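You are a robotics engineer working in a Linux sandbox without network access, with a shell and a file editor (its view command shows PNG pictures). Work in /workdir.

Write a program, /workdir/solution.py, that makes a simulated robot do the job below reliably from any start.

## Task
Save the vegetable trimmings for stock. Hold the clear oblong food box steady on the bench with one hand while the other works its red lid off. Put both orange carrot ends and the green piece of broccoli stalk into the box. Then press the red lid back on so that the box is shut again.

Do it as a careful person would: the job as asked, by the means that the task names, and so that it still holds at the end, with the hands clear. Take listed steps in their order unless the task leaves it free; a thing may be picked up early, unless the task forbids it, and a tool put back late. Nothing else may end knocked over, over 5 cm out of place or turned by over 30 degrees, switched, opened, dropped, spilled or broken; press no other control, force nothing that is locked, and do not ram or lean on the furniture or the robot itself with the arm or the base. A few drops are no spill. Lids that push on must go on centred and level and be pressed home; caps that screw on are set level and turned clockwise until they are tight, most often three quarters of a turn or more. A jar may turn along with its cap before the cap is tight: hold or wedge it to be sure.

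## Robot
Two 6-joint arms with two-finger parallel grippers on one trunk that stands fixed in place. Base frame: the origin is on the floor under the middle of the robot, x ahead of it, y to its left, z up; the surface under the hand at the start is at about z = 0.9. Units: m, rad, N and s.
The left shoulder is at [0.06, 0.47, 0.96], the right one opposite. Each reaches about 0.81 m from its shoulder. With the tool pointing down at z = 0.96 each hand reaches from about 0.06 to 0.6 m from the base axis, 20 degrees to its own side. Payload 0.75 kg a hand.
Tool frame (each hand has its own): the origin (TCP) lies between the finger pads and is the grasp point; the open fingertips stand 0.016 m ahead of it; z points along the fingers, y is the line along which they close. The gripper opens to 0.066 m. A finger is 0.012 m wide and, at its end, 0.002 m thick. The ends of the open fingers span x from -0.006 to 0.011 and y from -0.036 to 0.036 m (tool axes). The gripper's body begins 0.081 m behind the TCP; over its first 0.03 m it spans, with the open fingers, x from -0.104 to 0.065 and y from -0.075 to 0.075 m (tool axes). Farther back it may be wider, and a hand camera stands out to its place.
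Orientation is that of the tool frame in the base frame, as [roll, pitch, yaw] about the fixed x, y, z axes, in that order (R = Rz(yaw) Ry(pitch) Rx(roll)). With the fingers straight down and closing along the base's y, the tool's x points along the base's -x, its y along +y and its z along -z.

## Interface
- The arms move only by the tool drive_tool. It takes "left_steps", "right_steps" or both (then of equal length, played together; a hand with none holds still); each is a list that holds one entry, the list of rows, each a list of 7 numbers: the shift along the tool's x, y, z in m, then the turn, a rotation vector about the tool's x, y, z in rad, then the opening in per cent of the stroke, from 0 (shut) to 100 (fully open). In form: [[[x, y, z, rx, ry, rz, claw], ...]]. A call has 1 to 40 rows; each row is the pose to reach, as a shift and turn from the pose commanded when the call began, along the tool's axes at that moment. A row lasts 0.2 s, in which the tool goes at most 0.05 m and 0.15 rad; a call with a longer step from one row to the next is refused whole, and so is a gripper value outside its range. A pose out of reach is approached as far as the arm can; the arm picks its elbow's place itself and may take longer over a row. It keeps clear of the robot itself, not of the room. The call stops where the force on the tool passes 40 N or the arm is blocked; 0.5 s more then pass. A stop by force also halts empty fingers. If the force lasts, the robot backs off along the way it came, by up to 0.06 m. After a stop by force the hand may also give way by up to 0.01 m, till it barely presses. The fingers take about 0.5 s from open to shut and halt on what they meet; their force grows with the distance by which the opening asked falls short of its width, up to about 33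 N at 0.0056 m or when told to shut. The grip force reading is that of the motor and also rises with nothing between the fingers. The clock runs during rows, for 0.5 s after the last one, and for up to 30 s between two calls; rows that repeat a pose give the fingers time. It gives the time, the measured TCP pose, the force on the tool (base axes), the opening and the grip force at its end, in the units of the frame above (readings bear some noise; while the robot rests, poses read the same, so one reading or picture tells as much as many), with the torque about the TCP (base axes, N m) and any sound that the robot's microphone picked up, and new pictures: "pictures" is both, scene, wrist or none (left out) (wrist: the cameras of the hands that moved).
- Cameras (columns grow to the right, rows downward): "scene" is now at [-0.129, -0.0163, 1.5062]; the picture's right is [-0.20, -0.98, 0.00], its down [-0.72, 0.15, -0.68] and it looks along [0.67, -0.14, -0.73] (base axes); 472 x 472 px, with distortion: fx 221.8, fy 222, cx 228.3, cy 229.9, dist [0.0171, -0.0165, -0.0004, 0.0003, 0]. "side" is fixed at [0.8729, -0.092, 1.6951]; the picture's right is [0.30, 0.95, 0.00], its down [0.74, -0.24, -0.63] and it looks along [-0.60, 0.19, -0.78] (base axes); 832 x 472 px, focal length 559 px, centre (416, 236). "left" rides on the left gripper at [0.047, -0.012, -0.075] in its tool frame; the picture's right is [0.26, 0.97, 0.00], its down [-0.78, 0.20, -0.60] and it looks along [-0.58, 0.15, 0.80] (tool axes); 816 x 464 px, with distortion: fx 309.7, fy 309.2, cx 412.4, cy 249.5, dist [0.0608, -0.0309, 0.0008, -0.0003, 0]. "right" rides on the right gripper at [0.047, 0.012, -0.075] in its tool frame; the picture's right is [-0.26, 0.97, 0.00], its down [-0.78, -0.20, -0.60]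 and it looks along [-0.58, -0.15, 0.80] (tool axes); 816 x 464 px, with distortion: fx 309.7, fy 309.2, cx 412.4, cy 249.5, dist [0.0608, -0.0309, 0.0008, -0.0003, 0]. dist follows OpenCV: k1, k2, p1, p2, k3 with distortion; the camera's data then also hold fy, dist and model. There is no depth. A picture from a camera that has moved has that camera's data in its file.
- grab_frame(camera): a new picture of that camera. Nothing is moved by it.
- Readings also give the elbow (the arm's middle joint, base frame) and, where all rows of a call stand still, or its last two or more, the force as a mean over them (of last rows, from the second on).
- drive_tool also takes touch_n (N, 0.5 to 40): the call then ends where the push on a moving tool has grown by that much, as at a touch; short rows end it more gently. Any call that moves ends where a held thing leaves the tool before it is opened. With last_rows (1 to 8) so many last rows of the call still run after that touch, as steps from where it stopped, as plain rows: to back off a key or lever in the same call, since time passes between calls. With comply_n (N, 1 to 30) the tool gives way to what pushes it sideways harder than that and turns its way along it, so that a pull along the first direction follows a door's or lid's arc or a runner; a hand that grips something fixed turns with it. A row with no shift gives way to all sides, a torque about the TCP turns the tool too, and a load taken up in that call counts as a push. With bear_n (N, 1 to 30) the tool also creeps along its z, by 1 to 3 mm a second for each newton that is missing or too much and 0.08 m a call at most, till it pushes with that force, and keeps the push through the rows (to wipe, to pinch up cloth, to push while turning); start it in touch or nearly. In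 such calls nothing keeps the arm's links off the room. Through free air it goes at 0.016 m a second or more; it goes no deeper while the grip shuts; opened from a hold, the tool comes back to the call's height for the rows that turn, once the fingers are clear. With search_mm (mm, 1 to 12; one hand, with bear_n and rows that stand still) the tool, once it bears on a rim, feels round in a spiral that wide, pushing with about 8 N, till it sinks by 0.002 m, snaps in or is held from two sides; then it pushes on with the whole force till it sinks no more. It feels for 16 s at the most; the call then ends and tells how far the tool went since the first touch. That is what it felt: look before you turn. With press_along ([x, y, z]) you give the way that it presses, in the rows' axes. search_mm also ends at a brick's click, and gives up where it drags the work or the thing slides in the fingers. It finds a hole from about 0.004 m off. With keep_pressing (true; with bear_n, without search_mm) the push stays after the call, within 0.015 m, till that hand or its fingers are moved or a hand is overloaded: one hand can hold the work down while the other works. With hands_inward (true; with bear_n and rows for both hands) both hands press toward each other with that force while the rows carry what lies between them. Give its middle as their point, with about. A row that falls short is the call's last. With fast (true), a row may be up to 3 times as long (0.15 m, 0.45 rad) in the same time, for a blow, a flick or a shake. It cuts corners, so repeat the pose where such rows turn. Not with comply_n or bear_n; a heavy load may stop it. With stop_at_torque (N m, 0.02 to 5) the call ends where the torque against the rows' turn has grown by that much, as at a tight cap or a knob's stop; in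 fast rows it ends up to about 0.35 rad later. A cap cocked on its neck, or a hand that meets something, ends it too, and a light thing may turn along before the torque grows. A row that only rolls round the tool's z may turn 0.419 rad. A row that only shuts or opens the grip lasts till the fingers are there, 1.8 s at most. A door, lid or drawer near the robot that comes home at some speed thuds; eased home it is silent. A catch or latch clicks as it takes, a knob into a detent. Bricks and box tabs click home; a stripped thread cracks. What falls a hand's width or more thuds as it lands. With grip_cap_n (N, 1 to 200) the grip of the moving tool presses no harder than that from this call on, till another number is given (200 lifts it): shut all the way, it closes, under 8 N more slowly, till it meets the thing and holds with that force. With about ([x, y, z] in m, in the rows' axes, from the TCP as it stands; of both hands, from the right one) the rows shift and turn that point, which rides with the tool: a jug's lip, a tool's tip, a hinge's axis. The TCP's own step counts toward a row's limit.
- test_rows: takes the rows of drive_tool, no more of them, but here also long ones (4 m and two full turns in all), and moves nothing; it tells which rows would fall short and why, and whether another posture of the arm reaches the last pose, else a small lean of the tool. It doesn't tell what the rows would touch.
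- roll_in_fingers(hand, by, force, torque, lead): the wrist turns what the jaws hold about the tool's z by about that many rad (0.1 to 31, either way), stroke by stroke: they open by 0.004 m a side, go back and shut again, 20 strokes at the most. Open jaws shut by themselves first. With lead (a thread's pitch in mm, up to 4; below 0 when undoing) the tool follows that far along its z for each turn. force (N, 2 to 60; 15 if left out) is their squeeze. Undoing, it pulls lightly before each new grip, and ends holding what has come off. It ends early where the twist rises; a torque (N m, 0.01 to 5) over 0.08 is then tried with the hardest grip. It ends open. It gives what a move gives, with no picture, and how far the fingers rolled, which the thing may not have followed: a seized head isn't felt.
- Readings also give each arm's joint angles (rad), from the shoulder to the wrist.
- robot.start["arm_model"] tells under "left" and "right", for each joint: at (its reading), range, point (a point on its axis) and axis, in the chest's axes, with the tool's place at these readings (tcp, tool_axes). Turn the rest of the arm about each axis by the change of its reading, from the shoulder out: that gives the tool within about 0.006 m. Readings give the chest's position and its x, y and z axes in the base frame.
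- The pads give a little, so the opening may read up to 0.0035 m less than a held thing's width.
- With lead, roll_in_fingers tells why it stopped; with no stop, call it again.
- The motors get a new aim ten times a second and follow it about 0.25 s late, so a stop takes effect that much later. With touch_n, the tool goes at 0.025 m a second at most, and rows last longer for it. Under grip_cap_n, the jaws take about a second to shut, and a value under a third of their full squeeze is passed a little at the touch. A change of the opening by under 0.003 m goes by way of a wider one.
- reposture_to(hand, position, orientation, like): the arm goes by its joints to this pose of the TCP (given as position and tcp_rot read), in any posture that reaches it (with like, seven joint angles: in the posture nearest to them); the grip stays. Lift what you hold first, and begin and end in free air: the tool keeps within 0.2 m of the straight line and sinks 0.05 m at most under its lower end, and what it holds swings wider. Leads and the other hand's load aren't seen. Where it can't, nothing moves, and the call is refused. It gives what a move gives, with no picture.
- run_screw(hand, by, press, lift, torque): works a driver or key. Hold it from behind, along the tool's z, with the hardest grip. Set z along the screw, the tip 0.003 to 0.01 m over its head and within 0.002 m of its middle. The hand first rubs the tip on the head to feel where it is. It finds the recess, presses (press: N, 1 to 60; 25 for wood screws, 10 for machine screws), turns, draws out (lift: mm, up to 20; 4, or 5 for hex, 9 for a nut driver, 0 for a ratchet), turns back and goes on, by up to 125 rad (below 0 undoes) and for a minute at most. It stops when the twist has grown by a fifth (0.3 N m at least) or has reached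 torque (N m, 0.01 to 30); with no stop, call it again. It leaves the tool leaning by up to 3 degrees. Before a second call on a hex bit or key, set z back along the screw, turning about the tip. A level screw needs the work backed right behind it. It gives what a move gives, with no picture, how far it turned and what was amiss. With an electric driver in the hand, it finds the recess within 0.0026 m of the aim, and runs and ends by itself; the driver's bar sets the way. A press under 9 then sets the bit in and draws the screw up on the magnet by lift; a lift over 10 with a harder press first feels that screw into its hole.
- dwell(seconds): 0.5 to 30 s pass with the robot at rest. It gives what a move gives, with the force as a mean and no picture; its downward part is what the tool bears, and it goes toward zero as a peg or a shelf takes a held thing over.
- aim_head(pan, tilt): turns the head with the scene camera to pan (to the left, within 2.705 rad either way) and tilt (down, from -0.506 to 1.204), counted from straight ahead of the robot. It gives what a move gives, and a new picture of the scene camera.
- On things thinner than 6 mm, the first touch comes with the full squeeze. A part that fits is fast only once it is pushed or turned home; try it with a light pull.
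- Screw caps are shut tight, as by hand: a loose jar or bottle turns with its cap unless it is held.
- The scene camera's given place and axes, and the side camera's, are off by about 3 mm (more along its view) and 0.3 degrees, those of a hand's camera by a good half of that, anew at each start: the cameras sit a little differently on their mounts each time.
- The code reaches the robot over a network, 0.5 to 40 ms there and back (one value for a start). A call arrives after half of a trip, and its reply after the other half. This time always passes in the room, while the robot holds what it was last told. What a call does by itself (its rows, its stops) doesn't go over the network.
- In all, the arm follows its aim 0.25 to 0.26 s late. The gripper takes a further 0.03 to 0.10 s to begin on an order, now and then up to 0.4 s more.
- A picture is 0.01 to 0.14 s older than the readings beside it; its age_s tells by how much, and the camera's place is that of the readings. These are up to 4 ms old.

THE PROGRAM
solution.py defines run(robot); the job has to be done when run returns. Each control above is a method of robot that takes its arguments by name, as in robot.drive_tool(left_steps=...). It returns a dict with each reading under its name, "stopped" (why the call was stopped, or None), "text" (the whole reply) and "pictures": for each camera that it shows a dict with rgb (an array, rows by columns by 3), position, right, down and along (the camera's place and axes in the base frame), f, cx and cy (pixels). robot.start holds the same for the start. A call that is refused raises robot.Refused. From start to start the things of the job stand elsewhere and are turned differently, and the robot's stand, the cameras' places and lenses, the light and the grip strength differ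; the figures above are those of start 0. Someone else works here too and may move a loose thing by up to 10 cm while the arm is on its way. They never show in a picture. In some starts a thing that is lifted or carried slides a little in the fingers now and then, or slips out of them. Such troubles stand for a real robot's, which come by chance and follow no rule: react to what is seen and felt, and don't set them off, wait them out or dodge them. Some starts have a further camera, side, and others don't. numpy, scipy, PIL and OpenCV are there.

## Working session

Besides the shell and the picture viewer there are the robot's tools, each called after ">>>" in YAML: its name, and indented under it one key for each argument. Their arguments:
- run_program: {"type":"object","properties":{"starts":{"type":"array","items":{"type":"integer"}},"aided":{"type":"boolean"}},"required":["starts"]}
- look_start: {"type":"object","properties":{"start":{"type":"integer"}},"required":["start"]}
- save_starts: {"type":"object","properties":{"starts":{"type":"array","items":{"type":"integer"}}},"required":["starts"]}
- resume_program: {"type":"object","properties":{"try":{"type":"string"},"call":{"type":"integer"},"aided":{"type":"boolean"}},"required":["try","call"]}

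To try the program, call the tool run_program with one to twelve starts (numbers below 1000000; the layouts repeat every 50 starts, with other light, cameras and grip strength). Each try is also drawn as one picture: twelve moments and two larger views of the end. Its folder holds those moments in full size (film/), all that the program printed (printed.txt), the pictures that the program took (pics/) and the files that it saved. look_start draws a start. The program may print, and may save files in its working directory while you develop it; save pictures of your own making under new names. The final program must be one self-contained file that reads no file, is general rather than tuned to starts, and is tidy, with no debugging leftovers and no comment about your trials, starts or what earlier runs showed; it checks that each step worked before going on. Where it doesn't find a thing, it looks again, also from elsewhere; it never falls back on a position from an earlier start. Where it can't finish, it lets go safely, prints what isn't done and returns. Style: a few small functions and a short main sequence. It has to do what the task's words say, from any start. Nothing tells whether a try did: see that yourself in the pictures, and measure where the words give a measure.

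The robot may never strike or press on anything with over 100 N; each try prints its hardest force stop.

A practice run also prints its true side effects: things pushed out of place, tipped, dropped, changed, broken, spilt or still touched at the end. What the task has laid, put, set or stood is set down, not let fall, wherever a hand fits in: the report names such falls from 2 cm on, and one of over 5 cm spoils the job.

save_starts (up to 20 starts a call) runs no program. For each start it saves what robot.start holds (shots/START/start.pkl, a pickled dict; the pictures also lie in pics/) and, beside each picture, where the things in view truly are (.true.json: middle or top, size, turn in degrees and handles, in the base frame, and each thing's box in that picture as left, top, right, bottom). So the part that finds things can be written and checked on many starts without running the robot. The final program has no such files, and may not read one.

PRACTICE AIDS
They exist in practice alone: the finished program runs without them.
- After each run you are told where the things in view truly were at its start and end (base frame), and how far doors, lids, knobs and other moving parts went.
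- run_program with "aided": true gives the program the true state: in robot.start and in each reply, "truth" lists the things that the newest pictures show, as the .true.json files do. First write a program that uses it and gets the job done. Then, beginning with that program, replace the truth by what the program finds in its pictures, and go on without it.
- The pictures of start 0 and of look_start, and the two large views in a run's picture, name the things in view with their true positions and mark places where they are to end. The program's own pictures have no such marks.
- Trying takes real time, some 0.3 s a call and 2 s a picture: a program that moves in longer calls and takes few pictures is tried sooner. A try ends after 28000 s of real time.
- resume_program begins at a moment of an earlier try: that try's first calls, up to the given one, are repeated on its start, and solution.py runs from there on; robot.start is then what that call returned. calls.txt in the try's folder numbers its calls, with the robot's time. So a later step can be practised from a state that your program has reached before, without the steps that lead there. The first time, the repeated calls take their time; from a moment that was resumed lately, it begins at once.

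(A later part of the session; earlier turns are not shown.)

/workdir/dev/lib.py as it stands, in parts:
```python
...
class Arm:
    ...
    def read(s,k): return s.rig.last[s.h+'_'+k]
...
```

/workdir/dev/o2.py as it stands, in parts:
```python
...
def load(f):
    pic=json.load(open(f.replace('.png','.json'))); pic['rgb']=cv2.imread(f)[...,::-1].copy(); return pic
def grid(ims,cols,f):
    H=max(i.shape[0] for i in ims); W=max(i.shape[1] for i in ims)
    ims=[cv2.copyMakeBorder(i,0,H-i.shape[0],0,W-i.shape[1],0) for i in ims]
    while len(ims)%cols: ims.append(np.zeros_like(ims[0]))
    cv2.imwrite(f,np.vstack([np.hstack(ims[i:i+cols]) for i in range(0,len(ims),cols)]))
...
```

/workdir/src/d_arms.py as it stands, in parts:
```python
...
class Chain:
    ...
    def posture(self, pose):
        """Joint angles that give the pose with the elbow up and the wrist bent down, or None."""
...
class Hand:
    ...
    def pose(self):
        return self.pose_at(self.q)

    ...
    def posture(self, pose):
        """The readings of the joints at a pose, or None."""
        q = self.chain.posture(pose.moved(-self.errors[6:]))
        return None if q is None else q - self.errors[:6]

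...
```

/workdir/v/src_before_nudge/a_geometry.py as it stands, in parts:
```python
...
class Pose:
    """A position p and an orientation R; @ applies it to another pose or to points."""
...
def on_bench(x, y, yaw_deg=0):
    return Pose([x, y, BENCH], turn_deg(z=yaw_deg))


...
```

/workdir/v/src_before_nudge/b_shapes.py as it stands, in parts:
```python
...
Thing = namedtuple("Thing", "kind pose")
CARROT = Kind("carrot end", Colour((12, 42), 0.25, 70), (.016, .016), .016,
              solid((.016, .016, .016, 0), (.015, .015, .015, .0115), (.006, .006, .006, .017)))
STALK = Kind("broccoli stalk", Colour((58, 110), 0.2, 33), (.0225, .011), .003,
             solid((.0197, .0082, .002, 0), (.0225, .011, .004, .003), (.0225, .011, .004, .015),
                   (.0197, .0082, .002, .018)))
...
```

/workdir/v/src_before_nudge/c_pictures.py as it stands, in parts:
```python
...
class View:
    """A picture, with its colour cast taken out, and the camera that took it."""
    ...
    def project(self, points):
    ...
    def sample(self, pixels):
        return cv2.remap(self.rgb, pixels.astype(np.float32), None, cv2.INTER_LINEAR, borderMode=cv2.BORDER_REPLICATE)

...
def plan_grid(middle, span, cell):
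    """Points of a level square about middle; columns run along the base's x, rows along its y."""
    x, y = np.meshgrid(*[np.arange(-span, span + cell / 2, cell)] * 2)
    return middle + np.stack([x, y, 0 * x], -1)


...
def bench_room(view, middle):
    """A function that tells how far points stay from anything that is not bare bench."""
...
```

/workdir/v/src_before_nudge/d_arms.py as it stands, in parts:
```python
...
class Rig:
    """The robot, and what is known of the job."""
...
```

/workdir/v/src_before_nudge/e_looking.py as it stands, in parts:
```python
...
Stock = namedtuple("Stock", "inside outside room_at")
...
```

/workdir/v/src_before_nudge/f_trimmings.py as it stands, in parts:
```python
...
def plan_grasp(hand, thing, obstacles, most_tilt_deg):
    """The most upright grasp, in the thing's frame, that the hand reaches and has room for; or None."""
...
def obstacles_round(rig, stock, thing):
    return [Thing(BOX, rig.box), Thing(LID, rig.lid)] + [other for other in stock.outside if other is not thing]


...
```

```bash
cd /workdir && cat dev/trace.py dev/o2.py && cat dev/mock.py && ls runs/035_start12 runs/035_start15 runs/035_start25
```

```text
# ---- dev tracing
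import pickle as _pk, functools as _ft, time as _tm, traceback as _tb
np.set_printoptions(precision=4, suppress=True, linewidth=200)
_S = dict(calls=0, depth=0, views=[], pics=0)
def log(*a):
    with open('log.txt', 'a') as f: print('  ' * _S['depth'] + ' '.join(str(x) for x in a), file=f)
def _p(P): return '-' if P is None else '%s y%.1f t%.1f' % ((P.p * 1000).round(1), P.yaw_deg, np.degrees(np.arccos(min(1, abs(P.R[2, 2])))))
def _fmt(x):
    if isinstance(x, Pose): return _p(x)
    if isinstance(x, Thing): return x.kind.name[:3] + ' ' + _p(x.pose)
    if isinstance(x, Stock): return 'in[%s] out[%s]' % (_fmt(x.inside), _fmt(x.outside))
    if isinstance(x, (list, tuple)): return ', '.join(_fmt(y) for y in x)
    if isinstance(x, Hand): return x.name
    if isinstance(x, (int, float, str, np.floating)): return str(round(x, 4) if isinstance(x, float) else x)
    return ''
def _wrap(name, show=True):
    f = globals()[name]
    @_ft.wraps(f)
    def g(*a, **k):
        if show: log('>', name, _fmt(a))
        _S['depth'] += show; t = _tm.process_time()
        try: r = f(*a, **k)
        except Trouble as e:
            log('!! TROUBLE', e) if not hasattr(e, 'seen') else 0; e.seen = 1; raise
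        except Exception:
            log(_tb.format_exc()); raise
        finally: _S['depth'] -= show
        if r is not None or not show: log('=', name, _fmt(r), '(%.1fs)' % (_tm.process_time() - t) if _tm.process_time() - t > 2 else '')
        return r
    globals()[name] = g
for _n in 'find_box open_box fill_box shut_box let_go clear_the_way hold_box pinch_lid park_lid lay_lid_on slide_lid_home press_lid take_stock move_aside put_in_box pick set_down take_loose_lid_off'.split():
    if _n in globals(): _wrap(_n)
for _n in 'spot_lid fit_lid fit_box see_trimming plan_drop free_spot grip_on_lid is_home'.split():
    if _n in globals(): _wrap(_n, False)
_call = Rig.call
def call(self, tool, **k):
    if tool == 'drive_tool' and _S.get('scene'): k['pictures'] = 'scene'
    r = _call(self, tool, **k); _S['calls'] += 1
    extra = [l for l in r['text'].split('\n') if 'heard' in l or 'short' in l or 'reach' in l]
    if r.get('stopped') or extra: log('   [%d] **' % _S['calls'], r.get('stopped') or '', extra)
    T = r.get('truth')
    if T and r.get('pictures'):
        T = [t for t in T if t['name'] in ('lid', 'food box', 'carrot end', 'broccoli stalk')]
        s = ' | '.join('%s %s y%d t%d' % (t['name'][:3], (np.array(t['centre']) * 1000).round().astype(int), t['yaw'], t['tilt']) for t in T)
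        if s != _S.get('truth'): log('   [%d] TRUE' % _S['calls'], s)
        _S['truth'] = s
    return r
Rig.call = call
_go = Hand.go
def go(self, goal, step=0.03, touching=False):
    q0 = self.q; _go(self, goal, step, touching); w = goal.way_to(self.pose)
    _S.setdefault('moves', []).append(dict(call=_S['calls'], hand=self.name, q0=q0, q=self.q, cmd=self.chain.solve(self.command, self.q), goal=self.posture(goal), step=step, touching=touching, width=self.width, tips=self.pose.p, sag=self.sag))
    _pk.dump(_S['moves'], open('moves.pkl', 'wb'))
    if step < 0.012 or np.abs(w[:3]).max() > 0.008: log('[%d] go' % _S['calls'], self.name, (goal.p * 1000).round(), 'off', (w[:3] * 1000).round(1), np.degrees(w[3:]).round(1), 'q', self.q[2:].round(2), 'w', self.width)
Hand.go = go
_jaws = Hand.jaws
def jaws(self, *a, **k):
    _jaws(self, *a, **k); log('[%d] jaws' % _S['calls'], self.name, _fmt(a), k, '->', self.width, self.reading('grip_force'))
Hand.jaws = jaws
_shove = Hand.shove
def shove(self, s):
    _shove(self, s); log('[%d] shove' % _S['calls'], _p(self.pose), self.reading('ft_force'), self.rig.left.width)
Hand.shove = shove
_learn = Hand.learn_errors
def learn(self, *a):
    m = _learn(self, *a); log('errors', self.name, np.degrees(self.errors[:6]).round(1), (self.errors[6:] * 1000).round(1), 'miss %.1f' % m, 'mount %.2f' % self.mount_share); return m
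Hand.learn_errors = learn
_look = Hand.look
def look(self):
    v = _look(self); _S['views'].append(dict(call=_S['calls'], hand=self.name, cam=(v.pose.p, v.pose.R), pose=(self.pose.p, self.pose.R), width=self.width, truth=self.rig.reply.get('truth'),
        box=None if self.rig.box is None else (self.rig.box.p, self.rig.box.R), lid=None if self.rig.lid is None else (self.rig.lid.p, self.rig.lid.R), shut=self.rig.shut))
    _pk.dump(_S['views'], open('views.pkl', 'wb')); log('[%d] look' % _S['calls'], self.name); return v
Hand.look = look

_persist = persist
def persist(rig, step, tries):
    if step is not let_go:
        H = lambda h: dict(errors=h.errors, mount=None if h.mount is None else (h.mount.p, h.mount.R), share=h.mount_share, sag=h.sag, opening=h.opening, command=(h.command.p, h.command.R))
        P = lambda p: None if p is None else (p.p, p.R)
        _pk.dump(dict(left=H(rig.left), right=H(rig.right), box=P(rig.box), lid=P(rig.lid), shut=rig.shut, stowed=rig.stowed, start={k: rig.robot.start[k] for k in ('arm_model', 'chest position', 'chest axes')}), open('state_%s_%d.pkl' % (step.__name__, _S['calls']), 'wb'))
    return _persist(rig, step, tries)
def restore(robot, path):
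    d = _pk.load(open(path, 'rb')); robot.start.update(d['start']); rig = Rig(robot)
    for h in (rig.left, rig.right):
        e = d[h.name]; h.errors, h.mount_share, h.sag, h.opening = e['errors'], e['share'], e['sag'], e['opening']
        h.mount = e['mount'] and Pose(*e['mount']); h.command = Pose(*e['command']) if e['command'] else h.command
    rig.box, rig.lid, rig.shut, rig.stowed = Pose(*d['box']), Pose(*d['lid']), d['shut'], d['stowed']
    return rig
import json,sys,glob,os,pickle,time
exec(''.join(open('/workdir/src/'+f).read() for f in sorted(os.listdir('/workdir/src')) if f.endswith('.py')))
np.set_printoptions(precision=4, suppress=True, linewidth=170)
def load(f):
    pic=json.load(open(f.replace('.png','.json'))); pic['rgb']=cv2.imread(f)[...,::-1].copy(); return pic
def grid(ims,cols,f):
    H=max(i.shape[0] for i in ims); W=max(i.shape[1] for i in ims)
    ims=[cv2.copyMakeBorder(i,0,H-i.shape[0],0,W-i.shape[1],0) for i in ims]
    while len(ims)%cols: ims.append(np.zeros_like(ims[0]))
    cv2.imwrite(f,np.vstack([np.hstack(ims[i:i+cols]) for i in range(0,len(ims),cols)]))
def TRUE(s):
    out={}
    for f in glob.glob(f'/workdir/shots/{s}/pics/*.true.json'):
        for t in json.load(open(f))['things']: out[(t['name'],tuple(t.get('centre',t.get('top',[0,0,0]))))]=t
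    return list(out.values())
def bgr(view): return np.clip(view.rgb[...,::-1],0,255).astype(np.uint8).copy()
def dots(im,view,pts,col=(0,255,0),s=1):
    for a in view.project(pts):
        if np.abs(a).max()<5000: cv2.circle(im,tuple(int(round(x)) for x in (a+.5)*s-.5),1 if s>1 else 0,col,-1)
    return im
def files(run):
    cs=[int(l.split()[0]) for l in open(f'{run}/calls.txt') if 'grab_frame' in l or 'aim_head' in l]
    fs=sorted((f for f in glob.glob(f'{run}/pics/*.png') if '/000_' not in f),key=lambda f:int(os.path.basename(f).split('_')[0]))
    skip=int(open(f'{run}/skip.txt').read()) if os.path.exists(f'{run}/skip.txt') else 0
    cs=[c-skip for c in cs if c>skip]
    return dict(zip(cs[::-1],fs[::-1]))
def views(run):
    F=files(run); out={}
    for d in pickle.load(open(f'{run}/views.pkl','rb')):
        if d['call'] in F: d['file']=F[d['call']]; out[d['call']]=d
    return out
def mkview(d):
    v=View(load(d['file'])); v.pose=Pose(*d['cam']); P=Pose(*d['pose'])
    for side in (1,-1): v.hide(P@np.vstack(finger_corners(side,d['width'],(0,0.03,0.06))))
    return v
def label(im,t): cv2.putText(im,str(t),(6,22),0,0.7,(0,255,255),2); return im
# kinematic mock of the robot and of perception, for planning/reach checks
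exec(open('/workdir/dev/o2.py').read())
import io,contextlib
class W: pass
class Ref(Exception): pass
class MockRobot:
    Refused=Ref
    def __init__(s,st): s.start={k:v for k,v in st.items()}
def setup(s,box=None,veg=None):
    st=pickle.load(open(f'/workdir/shots/{s}/start.pkl','rb')); T=TRUE(s); c=[t for t in T if t['name']=='lid'][0]['centre']
    W.origin=on_bench(c[0],c[1],-90); W.box=W.origin if box is None else box(W.origin); W.lid=W.box.moved(LID_SHUT*UP)
    W.veg=[[k,on_bench(*t['centre'][:2],t['yaw'])] for k in(CARROT,STALK) for t in T if t['name']==k.name]
    if veg: veg(W.veg)
    W.held={}; W.width={'left':STROKE,'right':STROKE}; W.notes=[]; W.moves=0; W.shut=True; W.rows=0; W.minq5=9; W.low=9; W.picks=[]
    return MockRobot(st)
def fixed_room(points):
    l=W.origin.inverse()@points; p=l[...,:2]
    d=[p[...,1]+0.11,np.linalg.norm(p-[-0.22,0.315],axis=-1)-0.135,np.linalg.norm(p-[0.29,0.22],axis=-1)-0.06,0.33-p[...,1],np.linalg.norm(p-[-0.44,0.225],axis=-1)-0.06]
    for k,P in [(BOX,W.box),(LID,W.lid)]+W.veg: d.append(outside_by(P.inverse()@points,k.half_sides,k.radius)-0.004)
    if W.shut: d.append(outside_by(W.box.inverse()@points-[0,0.055,0],LID.half_sides,LID.radius)-0.01)
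    return np.min(d,0)
bench_room=lambda v,m: fixed_room
Rig.view=lambda s,c: c
Hand.look=lambda s: s.name
Hand.learn_errors=lambda s,a,b: 0
Hand.width=property(lambda s: W.width[s.name])
def calibrate(rig):
    lid=spot_lid(rig,LID_SHUT,0.001)
    for hand in (rig.right,rig.left):
        for l in LID_LOOKOUTS[hand.name]: hand.travel(lid@l)
        hand.rest()
fit_lid=lambda *a,**k: W.lid
fit_box=lambda *a,**k: W.box
def find_things(v,kind,*a,**k): return [Thing(LID,W.lid)] if kind is LID else [Thing(kk,P) for kk,P in W.veg if kk is kind]
def drive(s,poses,**o):
    if 'grip_cap_n' in o or s.opening>W.width[s.name]+1e-6 or s.name not in W.held and s.opening>0.0516 or s.name not in W.held and s.opening!=0.0515:
        P=s.pose; w=s.opening
        if s.name in W.held and w>W.width[s.name]:
            i=W.held.pop(s.name)[0]
            if isinstance(i,int): p=W.veg[i][1]; W.veg[i][1]=on_bench(*p.p[:2],p.yaw_deg)
            if i=='lid' and W.lid.p[2]>0.95: W.lid=W.box.moved(LID_SHUT*UP); W.shut=s.rig.shut=True
        elif s.name in W.held: w=W.width[s.name]
        elif 'grip_cap_n' in o and w==0.0515: w=0.063; W.held[s.name]=('box',None)
        elif 'grip_cap_n' in o and w==0:
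            for i,(k,Q) in enumerate(W.veg):
                if np.linalg.norm(Q.p-P.p)<0.012: W.held[s.name]=(i,P.inverse()@Q); w=2*k.half_sides[1]; W.picks.append(s.name[0]+k.name[0]+'%d'%np.degrees(np.arccos(min(1,-P.R[2,2]))).round())
            if s.name not in W.held: W.held[s.name]=('lid',P.inverse()@W.lid); w=0.011
        W.width[s.name]=w
    for b,a in zip([s.command]+poses,poses):
        way=b.way_to(a); n=1+int(max(np.linalg.norm(way[:3])/0.042,np.linalg.norm(way[3:])/0.13))
        for i in range(n):
            q=s.chain.solve(b.moved(*np.split(way*(i+1)/n,2)),s.q); W.rows+=1
            if q is None: W.notes.append('noIK '+s.name); continue
            if np.abs(q-s.q).max()>0.45: W.notes.append('jump %s %s'%(s.name,(q-s.q).round(2)))
            if q[4]<0.07: W.notes.append('singular %s %s'%(s.name,q.round(2)))
            s.q=q; P=s.pose; pts=P@hand_points(W.width[s.name]); h=W.held.get(s.name,(None,))[0]
            if pts[:,2].min()<BENCH: W.notes.append('bench %s %.3f'%(s.name,pts[:,2].min()))
            if gap([Thing(*v) for j,v in enumerate(W.veg) if np.linalg.norm(v[1].p-P.p)>0.025 and j!=h and v[1].distance(W.box)>0.06],pts)<0: W.notes.append('veg '+s.name)
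            lb=W.origin.inverse()@pts
            if ((np.linalg.norm(lb[:,:2]-[0.29,0.22],axis=1)<0.06)&(lb[:,2]<0.1)).any(): W.notes.append('mug')
            if ((np.linalg.norm(lb[:,:2]-[-0.22,0.315],axis=1)<0.135)&(lb[:,2]<0.026)).any(): W.notes.append('plate')
    s.command=poses[-1]; W.moves+=1
    if s.name in W.held:
        i,rel=W.held[s.name]
        if isinstance(i,int): W.veg[i][1]=s.pose@rel
        if i=='lid':
            W.lid=s.pose@rel
            if W.lid.distance(W.box)<0.03 and W.lid.p[2]<0.968: W.lid=W.lid.at_height(0.968)
            if W.lid.p[2]>0.972: W.shut=s.rig.shut=False
Hand.drive=drive
DEAD_BAND=DEAD_BAND*0
def trial(s,**k):
    r=setup(s,**k); out=io.StringIO(); t=time.time()
    with contextlib.redirect_stdout(out): run(r)
    L=out.getvalue().strip().split('\n'); notes=list(dict.fromkeys(n[:14] for n in W.notes))
    return '%s %s picks=%s rows=%d %s %s %.0fs'%(s,'OK' if 'is shut' in L[-1] else 'FAIL',' '.join(W.picks)+' in '+' '.join('%s%d'%(k.name[0],(W.box.inverse()@P.p)[0]*1000) for k,P in W.veg),W.rows,notes or '',list(dict.fromkeys(L[:-1])) or '',time.time()-t)
if __name__=='__main__':
    from multiprocessing import Pool
    with Pool(os.cpu_count()) as p:
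        for l in p.imap(trial,[int(a) for a in sys.argv[1:]] or range(35)): print(l,flush=True)
runs/035_start12:
calls.txt
film
film.png
log.txt
moves.pkl
pics
printed.txt
solution.py
state_fill_box_78.pkl
state_find_box_0.pkl
state_open_box_21.pkl
views.pkl

runs/035_start15:
calls.txt
film
film.png
log.txt
moves.pkl
pics
printed.txt
solution.py
state_fill_box_64.pkl
state_find_box_0.pkl
state_open_box_22.pkl
views.pkl

runs/035_start25:
calls.txt
film
film.png
log.txt
moves.pkl
pics
printed.txt
solution.py
state_fill_box_83.pkl
state_find_box_0.pkl
state_open_box_21.pkl
views.pkl
```

```bash
cd /workdir && for s in 12 15 25; do echo == $s; grep -nE "take_stock|move_aside|free_spot|TROUBLE|TRUE" runs/035_start$s/log.txt | tail -12 | cut -c1-260; tail -12 runs/035_start$s/calls.txt | cut -c1-100; done; cat dev/sub.py
```

```text
== 12
165:  > take_stock 
168:  = take_stock in[car [ 458.6 -108.4  900.1] y-92.0 t0.0] out[bro [512.9  15.9 899.9] y-4.4 t0.0, car [500.6 100.7 900. ] y-56.5 t0.0] 
169:  > move_aside , in[car [ 458.6 -108.4  900.1] y-92.0 t0.0] out[bro [512.9  15.9 899.9] y-4.4 t0.0, car [500.6 100.7 900. ] y-56.5 t0.0], car [500.6 100.7 900. ] y-56.5 t0.0
170:    !! TROUBLE there is no free place on the bench
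175:  > take_stock 
178:  = take_stock in[car [ 458.3 -107.8  901. ] y-91.0 t0.0] out[bro [512.9  15.9 899.9] y-4.4 t0.0, car [500.6 100.7 900. ] y-56.5 t0.0] 
179:  > move_aside , in[car [ 458.3 -107.8  901. ] y-91.0 t0.0] out[bro [512.9  15.9 899.9] y-4.4 t0.0, car [500.6 100.7 900. ] y-56.5 t0.0], car [500.6 100.7 900. ] y-56.5 t0.0
180:    !! TROUBLE there is no free place on the bench
185:  > take_stock 
188:  = take_stock in[car [ 458.1 -108.6  901. ] y-91.9 t0.0] out[bro [512.9  15.9 899.9] y-4.4 t0.0, car [500.6 100.7 900. ] y-56.5 t0.0] 
189:  > move_aside , in[car [ 458.1 -108.6  901. ] y-91.9 t0.0] out[bro [512.9  15.9 899.9] y-4.4 t0.0, car [500.6 100.7 900. ] y-56.5 t0.0], car [500.6 100.7 900. ] y-56.5 t0.0
190:    !! TROUBLE there is no free place on the bench
128 317.4 s grab_frame
129 320.6 s drive_tool
130 320.7 s grab_frame
131 351.8 s drive_tool
132 354.6 s drive_tool
133 355.7 s drive_tool
134 355.7 s grab_frame
135 358.9 s drive_tool
136 359.0 s grab_frame
137 390.1 s drive_tool
138 392.9 s drive_tool
139 394.0 s drive_tool
== 15
188:  > take_stock 
191:  = take_stock in[car [ 402.2 -219.   900.9] y-89.6 t0.0, car [ 410.8 -146.1  900.6] y-87.8 t0.0] out[bro [418.2 105.5 899.9] y-38.7 t0.0] 
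192:  > move_aside , in[car [ 402.2 -219.   900.9] y-89.6 t0.0, car [ 410.8 -146.1  900.6] y-87.8 t0.0] out[bro [418.2 105.5 899.9] y-38.7 t0.0], bro [418.2 105.5 899.9] y-38.7 t0.0
193:    !! TROUBLE there is no free place on the bench
198:  > take_stock 
201:  = take_stock in[car [ 402.4 -218.8  901.2] y-93.8 t0.0, car [ 411.4 -145.9  900.1] y-95.8 t0.0] out[bro [417.9 105.8 899.9] y-38.8 t0.0] 
202:  > move_aside , in[car [ 402.4 -218.8  901.2] y-93.8 t0.0, car [ 411.4 -145.9  900.1] y-95.8 t0.0] out[bro [417.9 105.8 899.9] y-38.8 t0.0], bro [417.9 105.8 899.9] y-38.8 t0.0
203:    !! TROUBLE there is no free place on the bench
208:  > take_stock 
211:  = take_stock in[car [ 402.3 -219.1  900.3] y-87.2 t0.0, car [ 410.9 -146.   900.2] y-87.7 t0.0] out[bro [418.2 105.5 899.9] y-38.7 t0.0] 
212:  > move_aside , in[car [ 402.3 -219.1  900.3] y-87.2 t0.0, car [ 410.9 -146.   900.2] y-87.7 t0.0] out[bro [418.2 105.5 899.9] y-38.7 t0.0], bro [418.2 105.5 899.9] y-38.7 t0.0
213:    !! TROUBLE there is no free place on the bench
156 310.3 s grab_frame
157 313.1 s drive_tool
158 313.1 s grab_frame
159 328.6 s drive_tool
160 331.1 s drive_tool
161 332.2 s drive_tool
162 332.2 s grab_frame
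163 335.2 s drive_tool
164 335.2 s grab_frame
165 349.5 s drive_tool
166 352.1 s drive_tool
167 353.2 s drive_tool
== 25
196:  > take_stock 
199:  = take_stock in[car [306.7  -7.3 900. ] y-86.9 t0.0, car [303.5 -81.4 900.1] y-92.9 t0.0] out[bro [300.9  99.1 899.9] y-53.8 t0.0] 
200:  > move_aside , in[car [306.7  -7.3 900. ] y-86.9 t0.0, car [303.5 -81.4 900.1] y-92.9 t0.0] out[bro [300.9  99.1 899.9] y-53.8 t0.0], bro [300.9  99.1 899.9] y-53.8 t0.0
201:    !! TROUBLE there is no free place on the bench
206:  > take_stock 
209:  = take_stock in[car [306.7  -8.7 900.4] y-88.3 t0.0, car [303.6 -82.6 900.1] y-88.1 t0.0] out[bro [300.8  99.3 899.9] y-54.2 t0.0] 
210:  > move_aside , in[car [306.7  -8.7 900.4] y-88.3 t0.0, car [303.6 -82.6 900.1] y-88.1 t0.0] out[bro [300.8  99.3 899.9] y-54.2 t0.0], bro [300.8  99.3 899.9] y-54.2 t0.0
211:    !! TROUBLE there is no free place on the bench
216:  > take_stock 
219:  = take_stock in[car [306.3  -7.5 900.1] y-83.9 t0.0, car [303.3 -81.3 900.1] y-91.5 t0.0] out[bro [300.7  99.1 899.9] y-52.9 t0.0] 
220:  > move_aside , in[car [306.3  -7.5 900.1] y-83.9 t0.0, car [303.3 -81.3 900.1] y-91.5 t0.0] out[bro [300.7  99.1 899.9] y-52.9 t0.0], bro [300.7  99.1 899.9] y-52.9 t0.0
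221:    !! TROUBLE there is no free place on the bench
160 320.6 s grab_frame
161 324.2 s drive_tool
162 324.2 s grab_frame
163 343.7 s drive_tool
164 346.8 s drive_tool
165 347.9 s drive_tool
166 348.0 s grab_frame
167 351.6 s drive_tool
168 351.6 s grab_frame
169 369.4 s drive_tool
170 372.5 s drive_tool
171 373.7 s drive_tool
def sub(p,*pairs):
    s=open(p).read()
    for a,b in pairs:
        assert a in s,(p,a)
        s=s.replace(a,b)
    open(p,'w').write(s)
def between(p,a,b,new):
    s=open(p).read(); i=s.index(a); j=s.index(b,i) if b else len(s)
    open(p,'w').write(s[:i]+new+s[j:])
```

```bash
cd /workdir && cat > t31.py <<'EOF'
exec(open('/workdir/dev/o2.py').read())
class R: 
    def __init__(s,st): s.start=st
def rig_of(run,s):
    st=pickle.load(open(f'shots/{s}/start.pkl','rb')); d=pickle.load(open(sorted(glob.glob(run+'/state_fill*'))[0],'rb'))
    st=dict(st); st.update(d['start']); rig=Rig(R(st))
    for h in (rig.left,rig.right): h.errors=d[h.name]['errors']
    rig.box,rig.lid=Pose(*d['box']),Pose(*d['lid']); return rig
cases={12:[Thing(STALK,on_bench(.5129,.0159,-4.4)),Thing(CARROT,on_bench(.5006,.1007,-56))],15:[Thing(STALK,on_bench(.4182,.1055,-38.7))],25:[Thing(STALK,on_bench(.3009,.0991,-53.8))]}
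ims=[]
for s,out in cases.items():
    run=f'runs/035_start{s}'; rig=rig_of(run,s)
    if s==25: rig.box=on_bench(.306,-.043,-90)
    f=sorted(glob.glob(run+'/pics/*scene.png'),key=lambda f:int(os.path.basename(f).split('_')[0]))[-1]
    v=View(load(f)); room=bench_room(v,rig.box)
    g=plan_grid(on_bench(*rig.box.p[:2]).p,0.5,0.005); r=room(g.reshape(-1,3)).reshape(201,201)
    plan=v.sample(v.project(g))[...,::-1].clip(0,255).astype(np.uint8).copy()
    plan[r>0.025,1]=255; plan[r==0]//=2
    ims.append(cv2.resize(plan.transpose(1,0,2)[::-1,::-1].copy(),None,fx=2.5,fy=2.5,interpolation=cv2.INTER_NEAREST))
    stock=Stock([],out,room); print(s,rig.box.p,rig.lid.p)
    for t in out:
        ob=obstacles_round(rig,stock,t)
        for h,tilt in ((rig.right,36),(rig.right,48),(rig.right,60),(rig.left,48)):
            gr=plan_grasp(h,t,ob,tilt); print(t.kind.name,h.name,tilt,None if gr is None else ((t.pose@gr).R[:,2],h.posture(t.pose@gr)))
grid(ims,3,'v/a.png')
EOF
python3 t31.py
```

```text
12 [ 0.4617 -0.1388  0.9   ] [ 0.4776 -0.3788  0.927 ]
broccoli stalk right 36 None
broccoli stalk right 48 None
broccoli stalk right 60 None
broccoli stalk left 48 (array([ 0.6672, -0.0513, -0.7431]), array([ 0.9736,  0.7612,  1.0567, -0.6942,  0.8989, -1.8278]))
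carrot end right 36 None
carrot end right 48 None
carrot end right 60 (array([ 0.6707,  0.4524, -0.5878]), array([ 1.0414,  0.8772,  0.9578, -0.7825,  0.4995, -2.221 ]))
carrot end left 48 (array([ 0.1163, -0.1724, -0.9781]), array([ 0.6896,  0.6935,  1.0024,  0.0705,  1.2051, -0.1999]))
15 [ 0.4078 -0.1795  0.9   ] [ 0.4219 -0.4195  0.927 ]
broccoli stalk right 36 None
broccoli stalk right 48 (array([ 0.4184,  0.5222, -0.7431]), array([ 1.0485,  0.7679,  1.0299, -0.1571,  0.606 ,  0.2598]))
broccoli stalk right 60 (array([ 0.4184,  0.5222, -0.7431]), array([ 1.0485,  0.7679,  1.0299, -0.1571,  0.606 ,  0.2598]))
broccoli stalk left 48 (array([ 0., -0., -1.]), array([ 0.7975,  0.6331,  1.1023, -0.0433,  1.4476,  0.0992]))
25 [ 0.306 -0.043  0.9  ] [ 0.3206 -0.3752  0.927 ]
broccoli stalk right 36 None
broccoli stalk right 48 None
broccoli stalk right 60 None
broccoli stalk left 48 (array([ 0., -0., -1.]), array([ 1.0015,  0.3889,  1.508 , -0.0371,  1.2445,  0.0629]))
```

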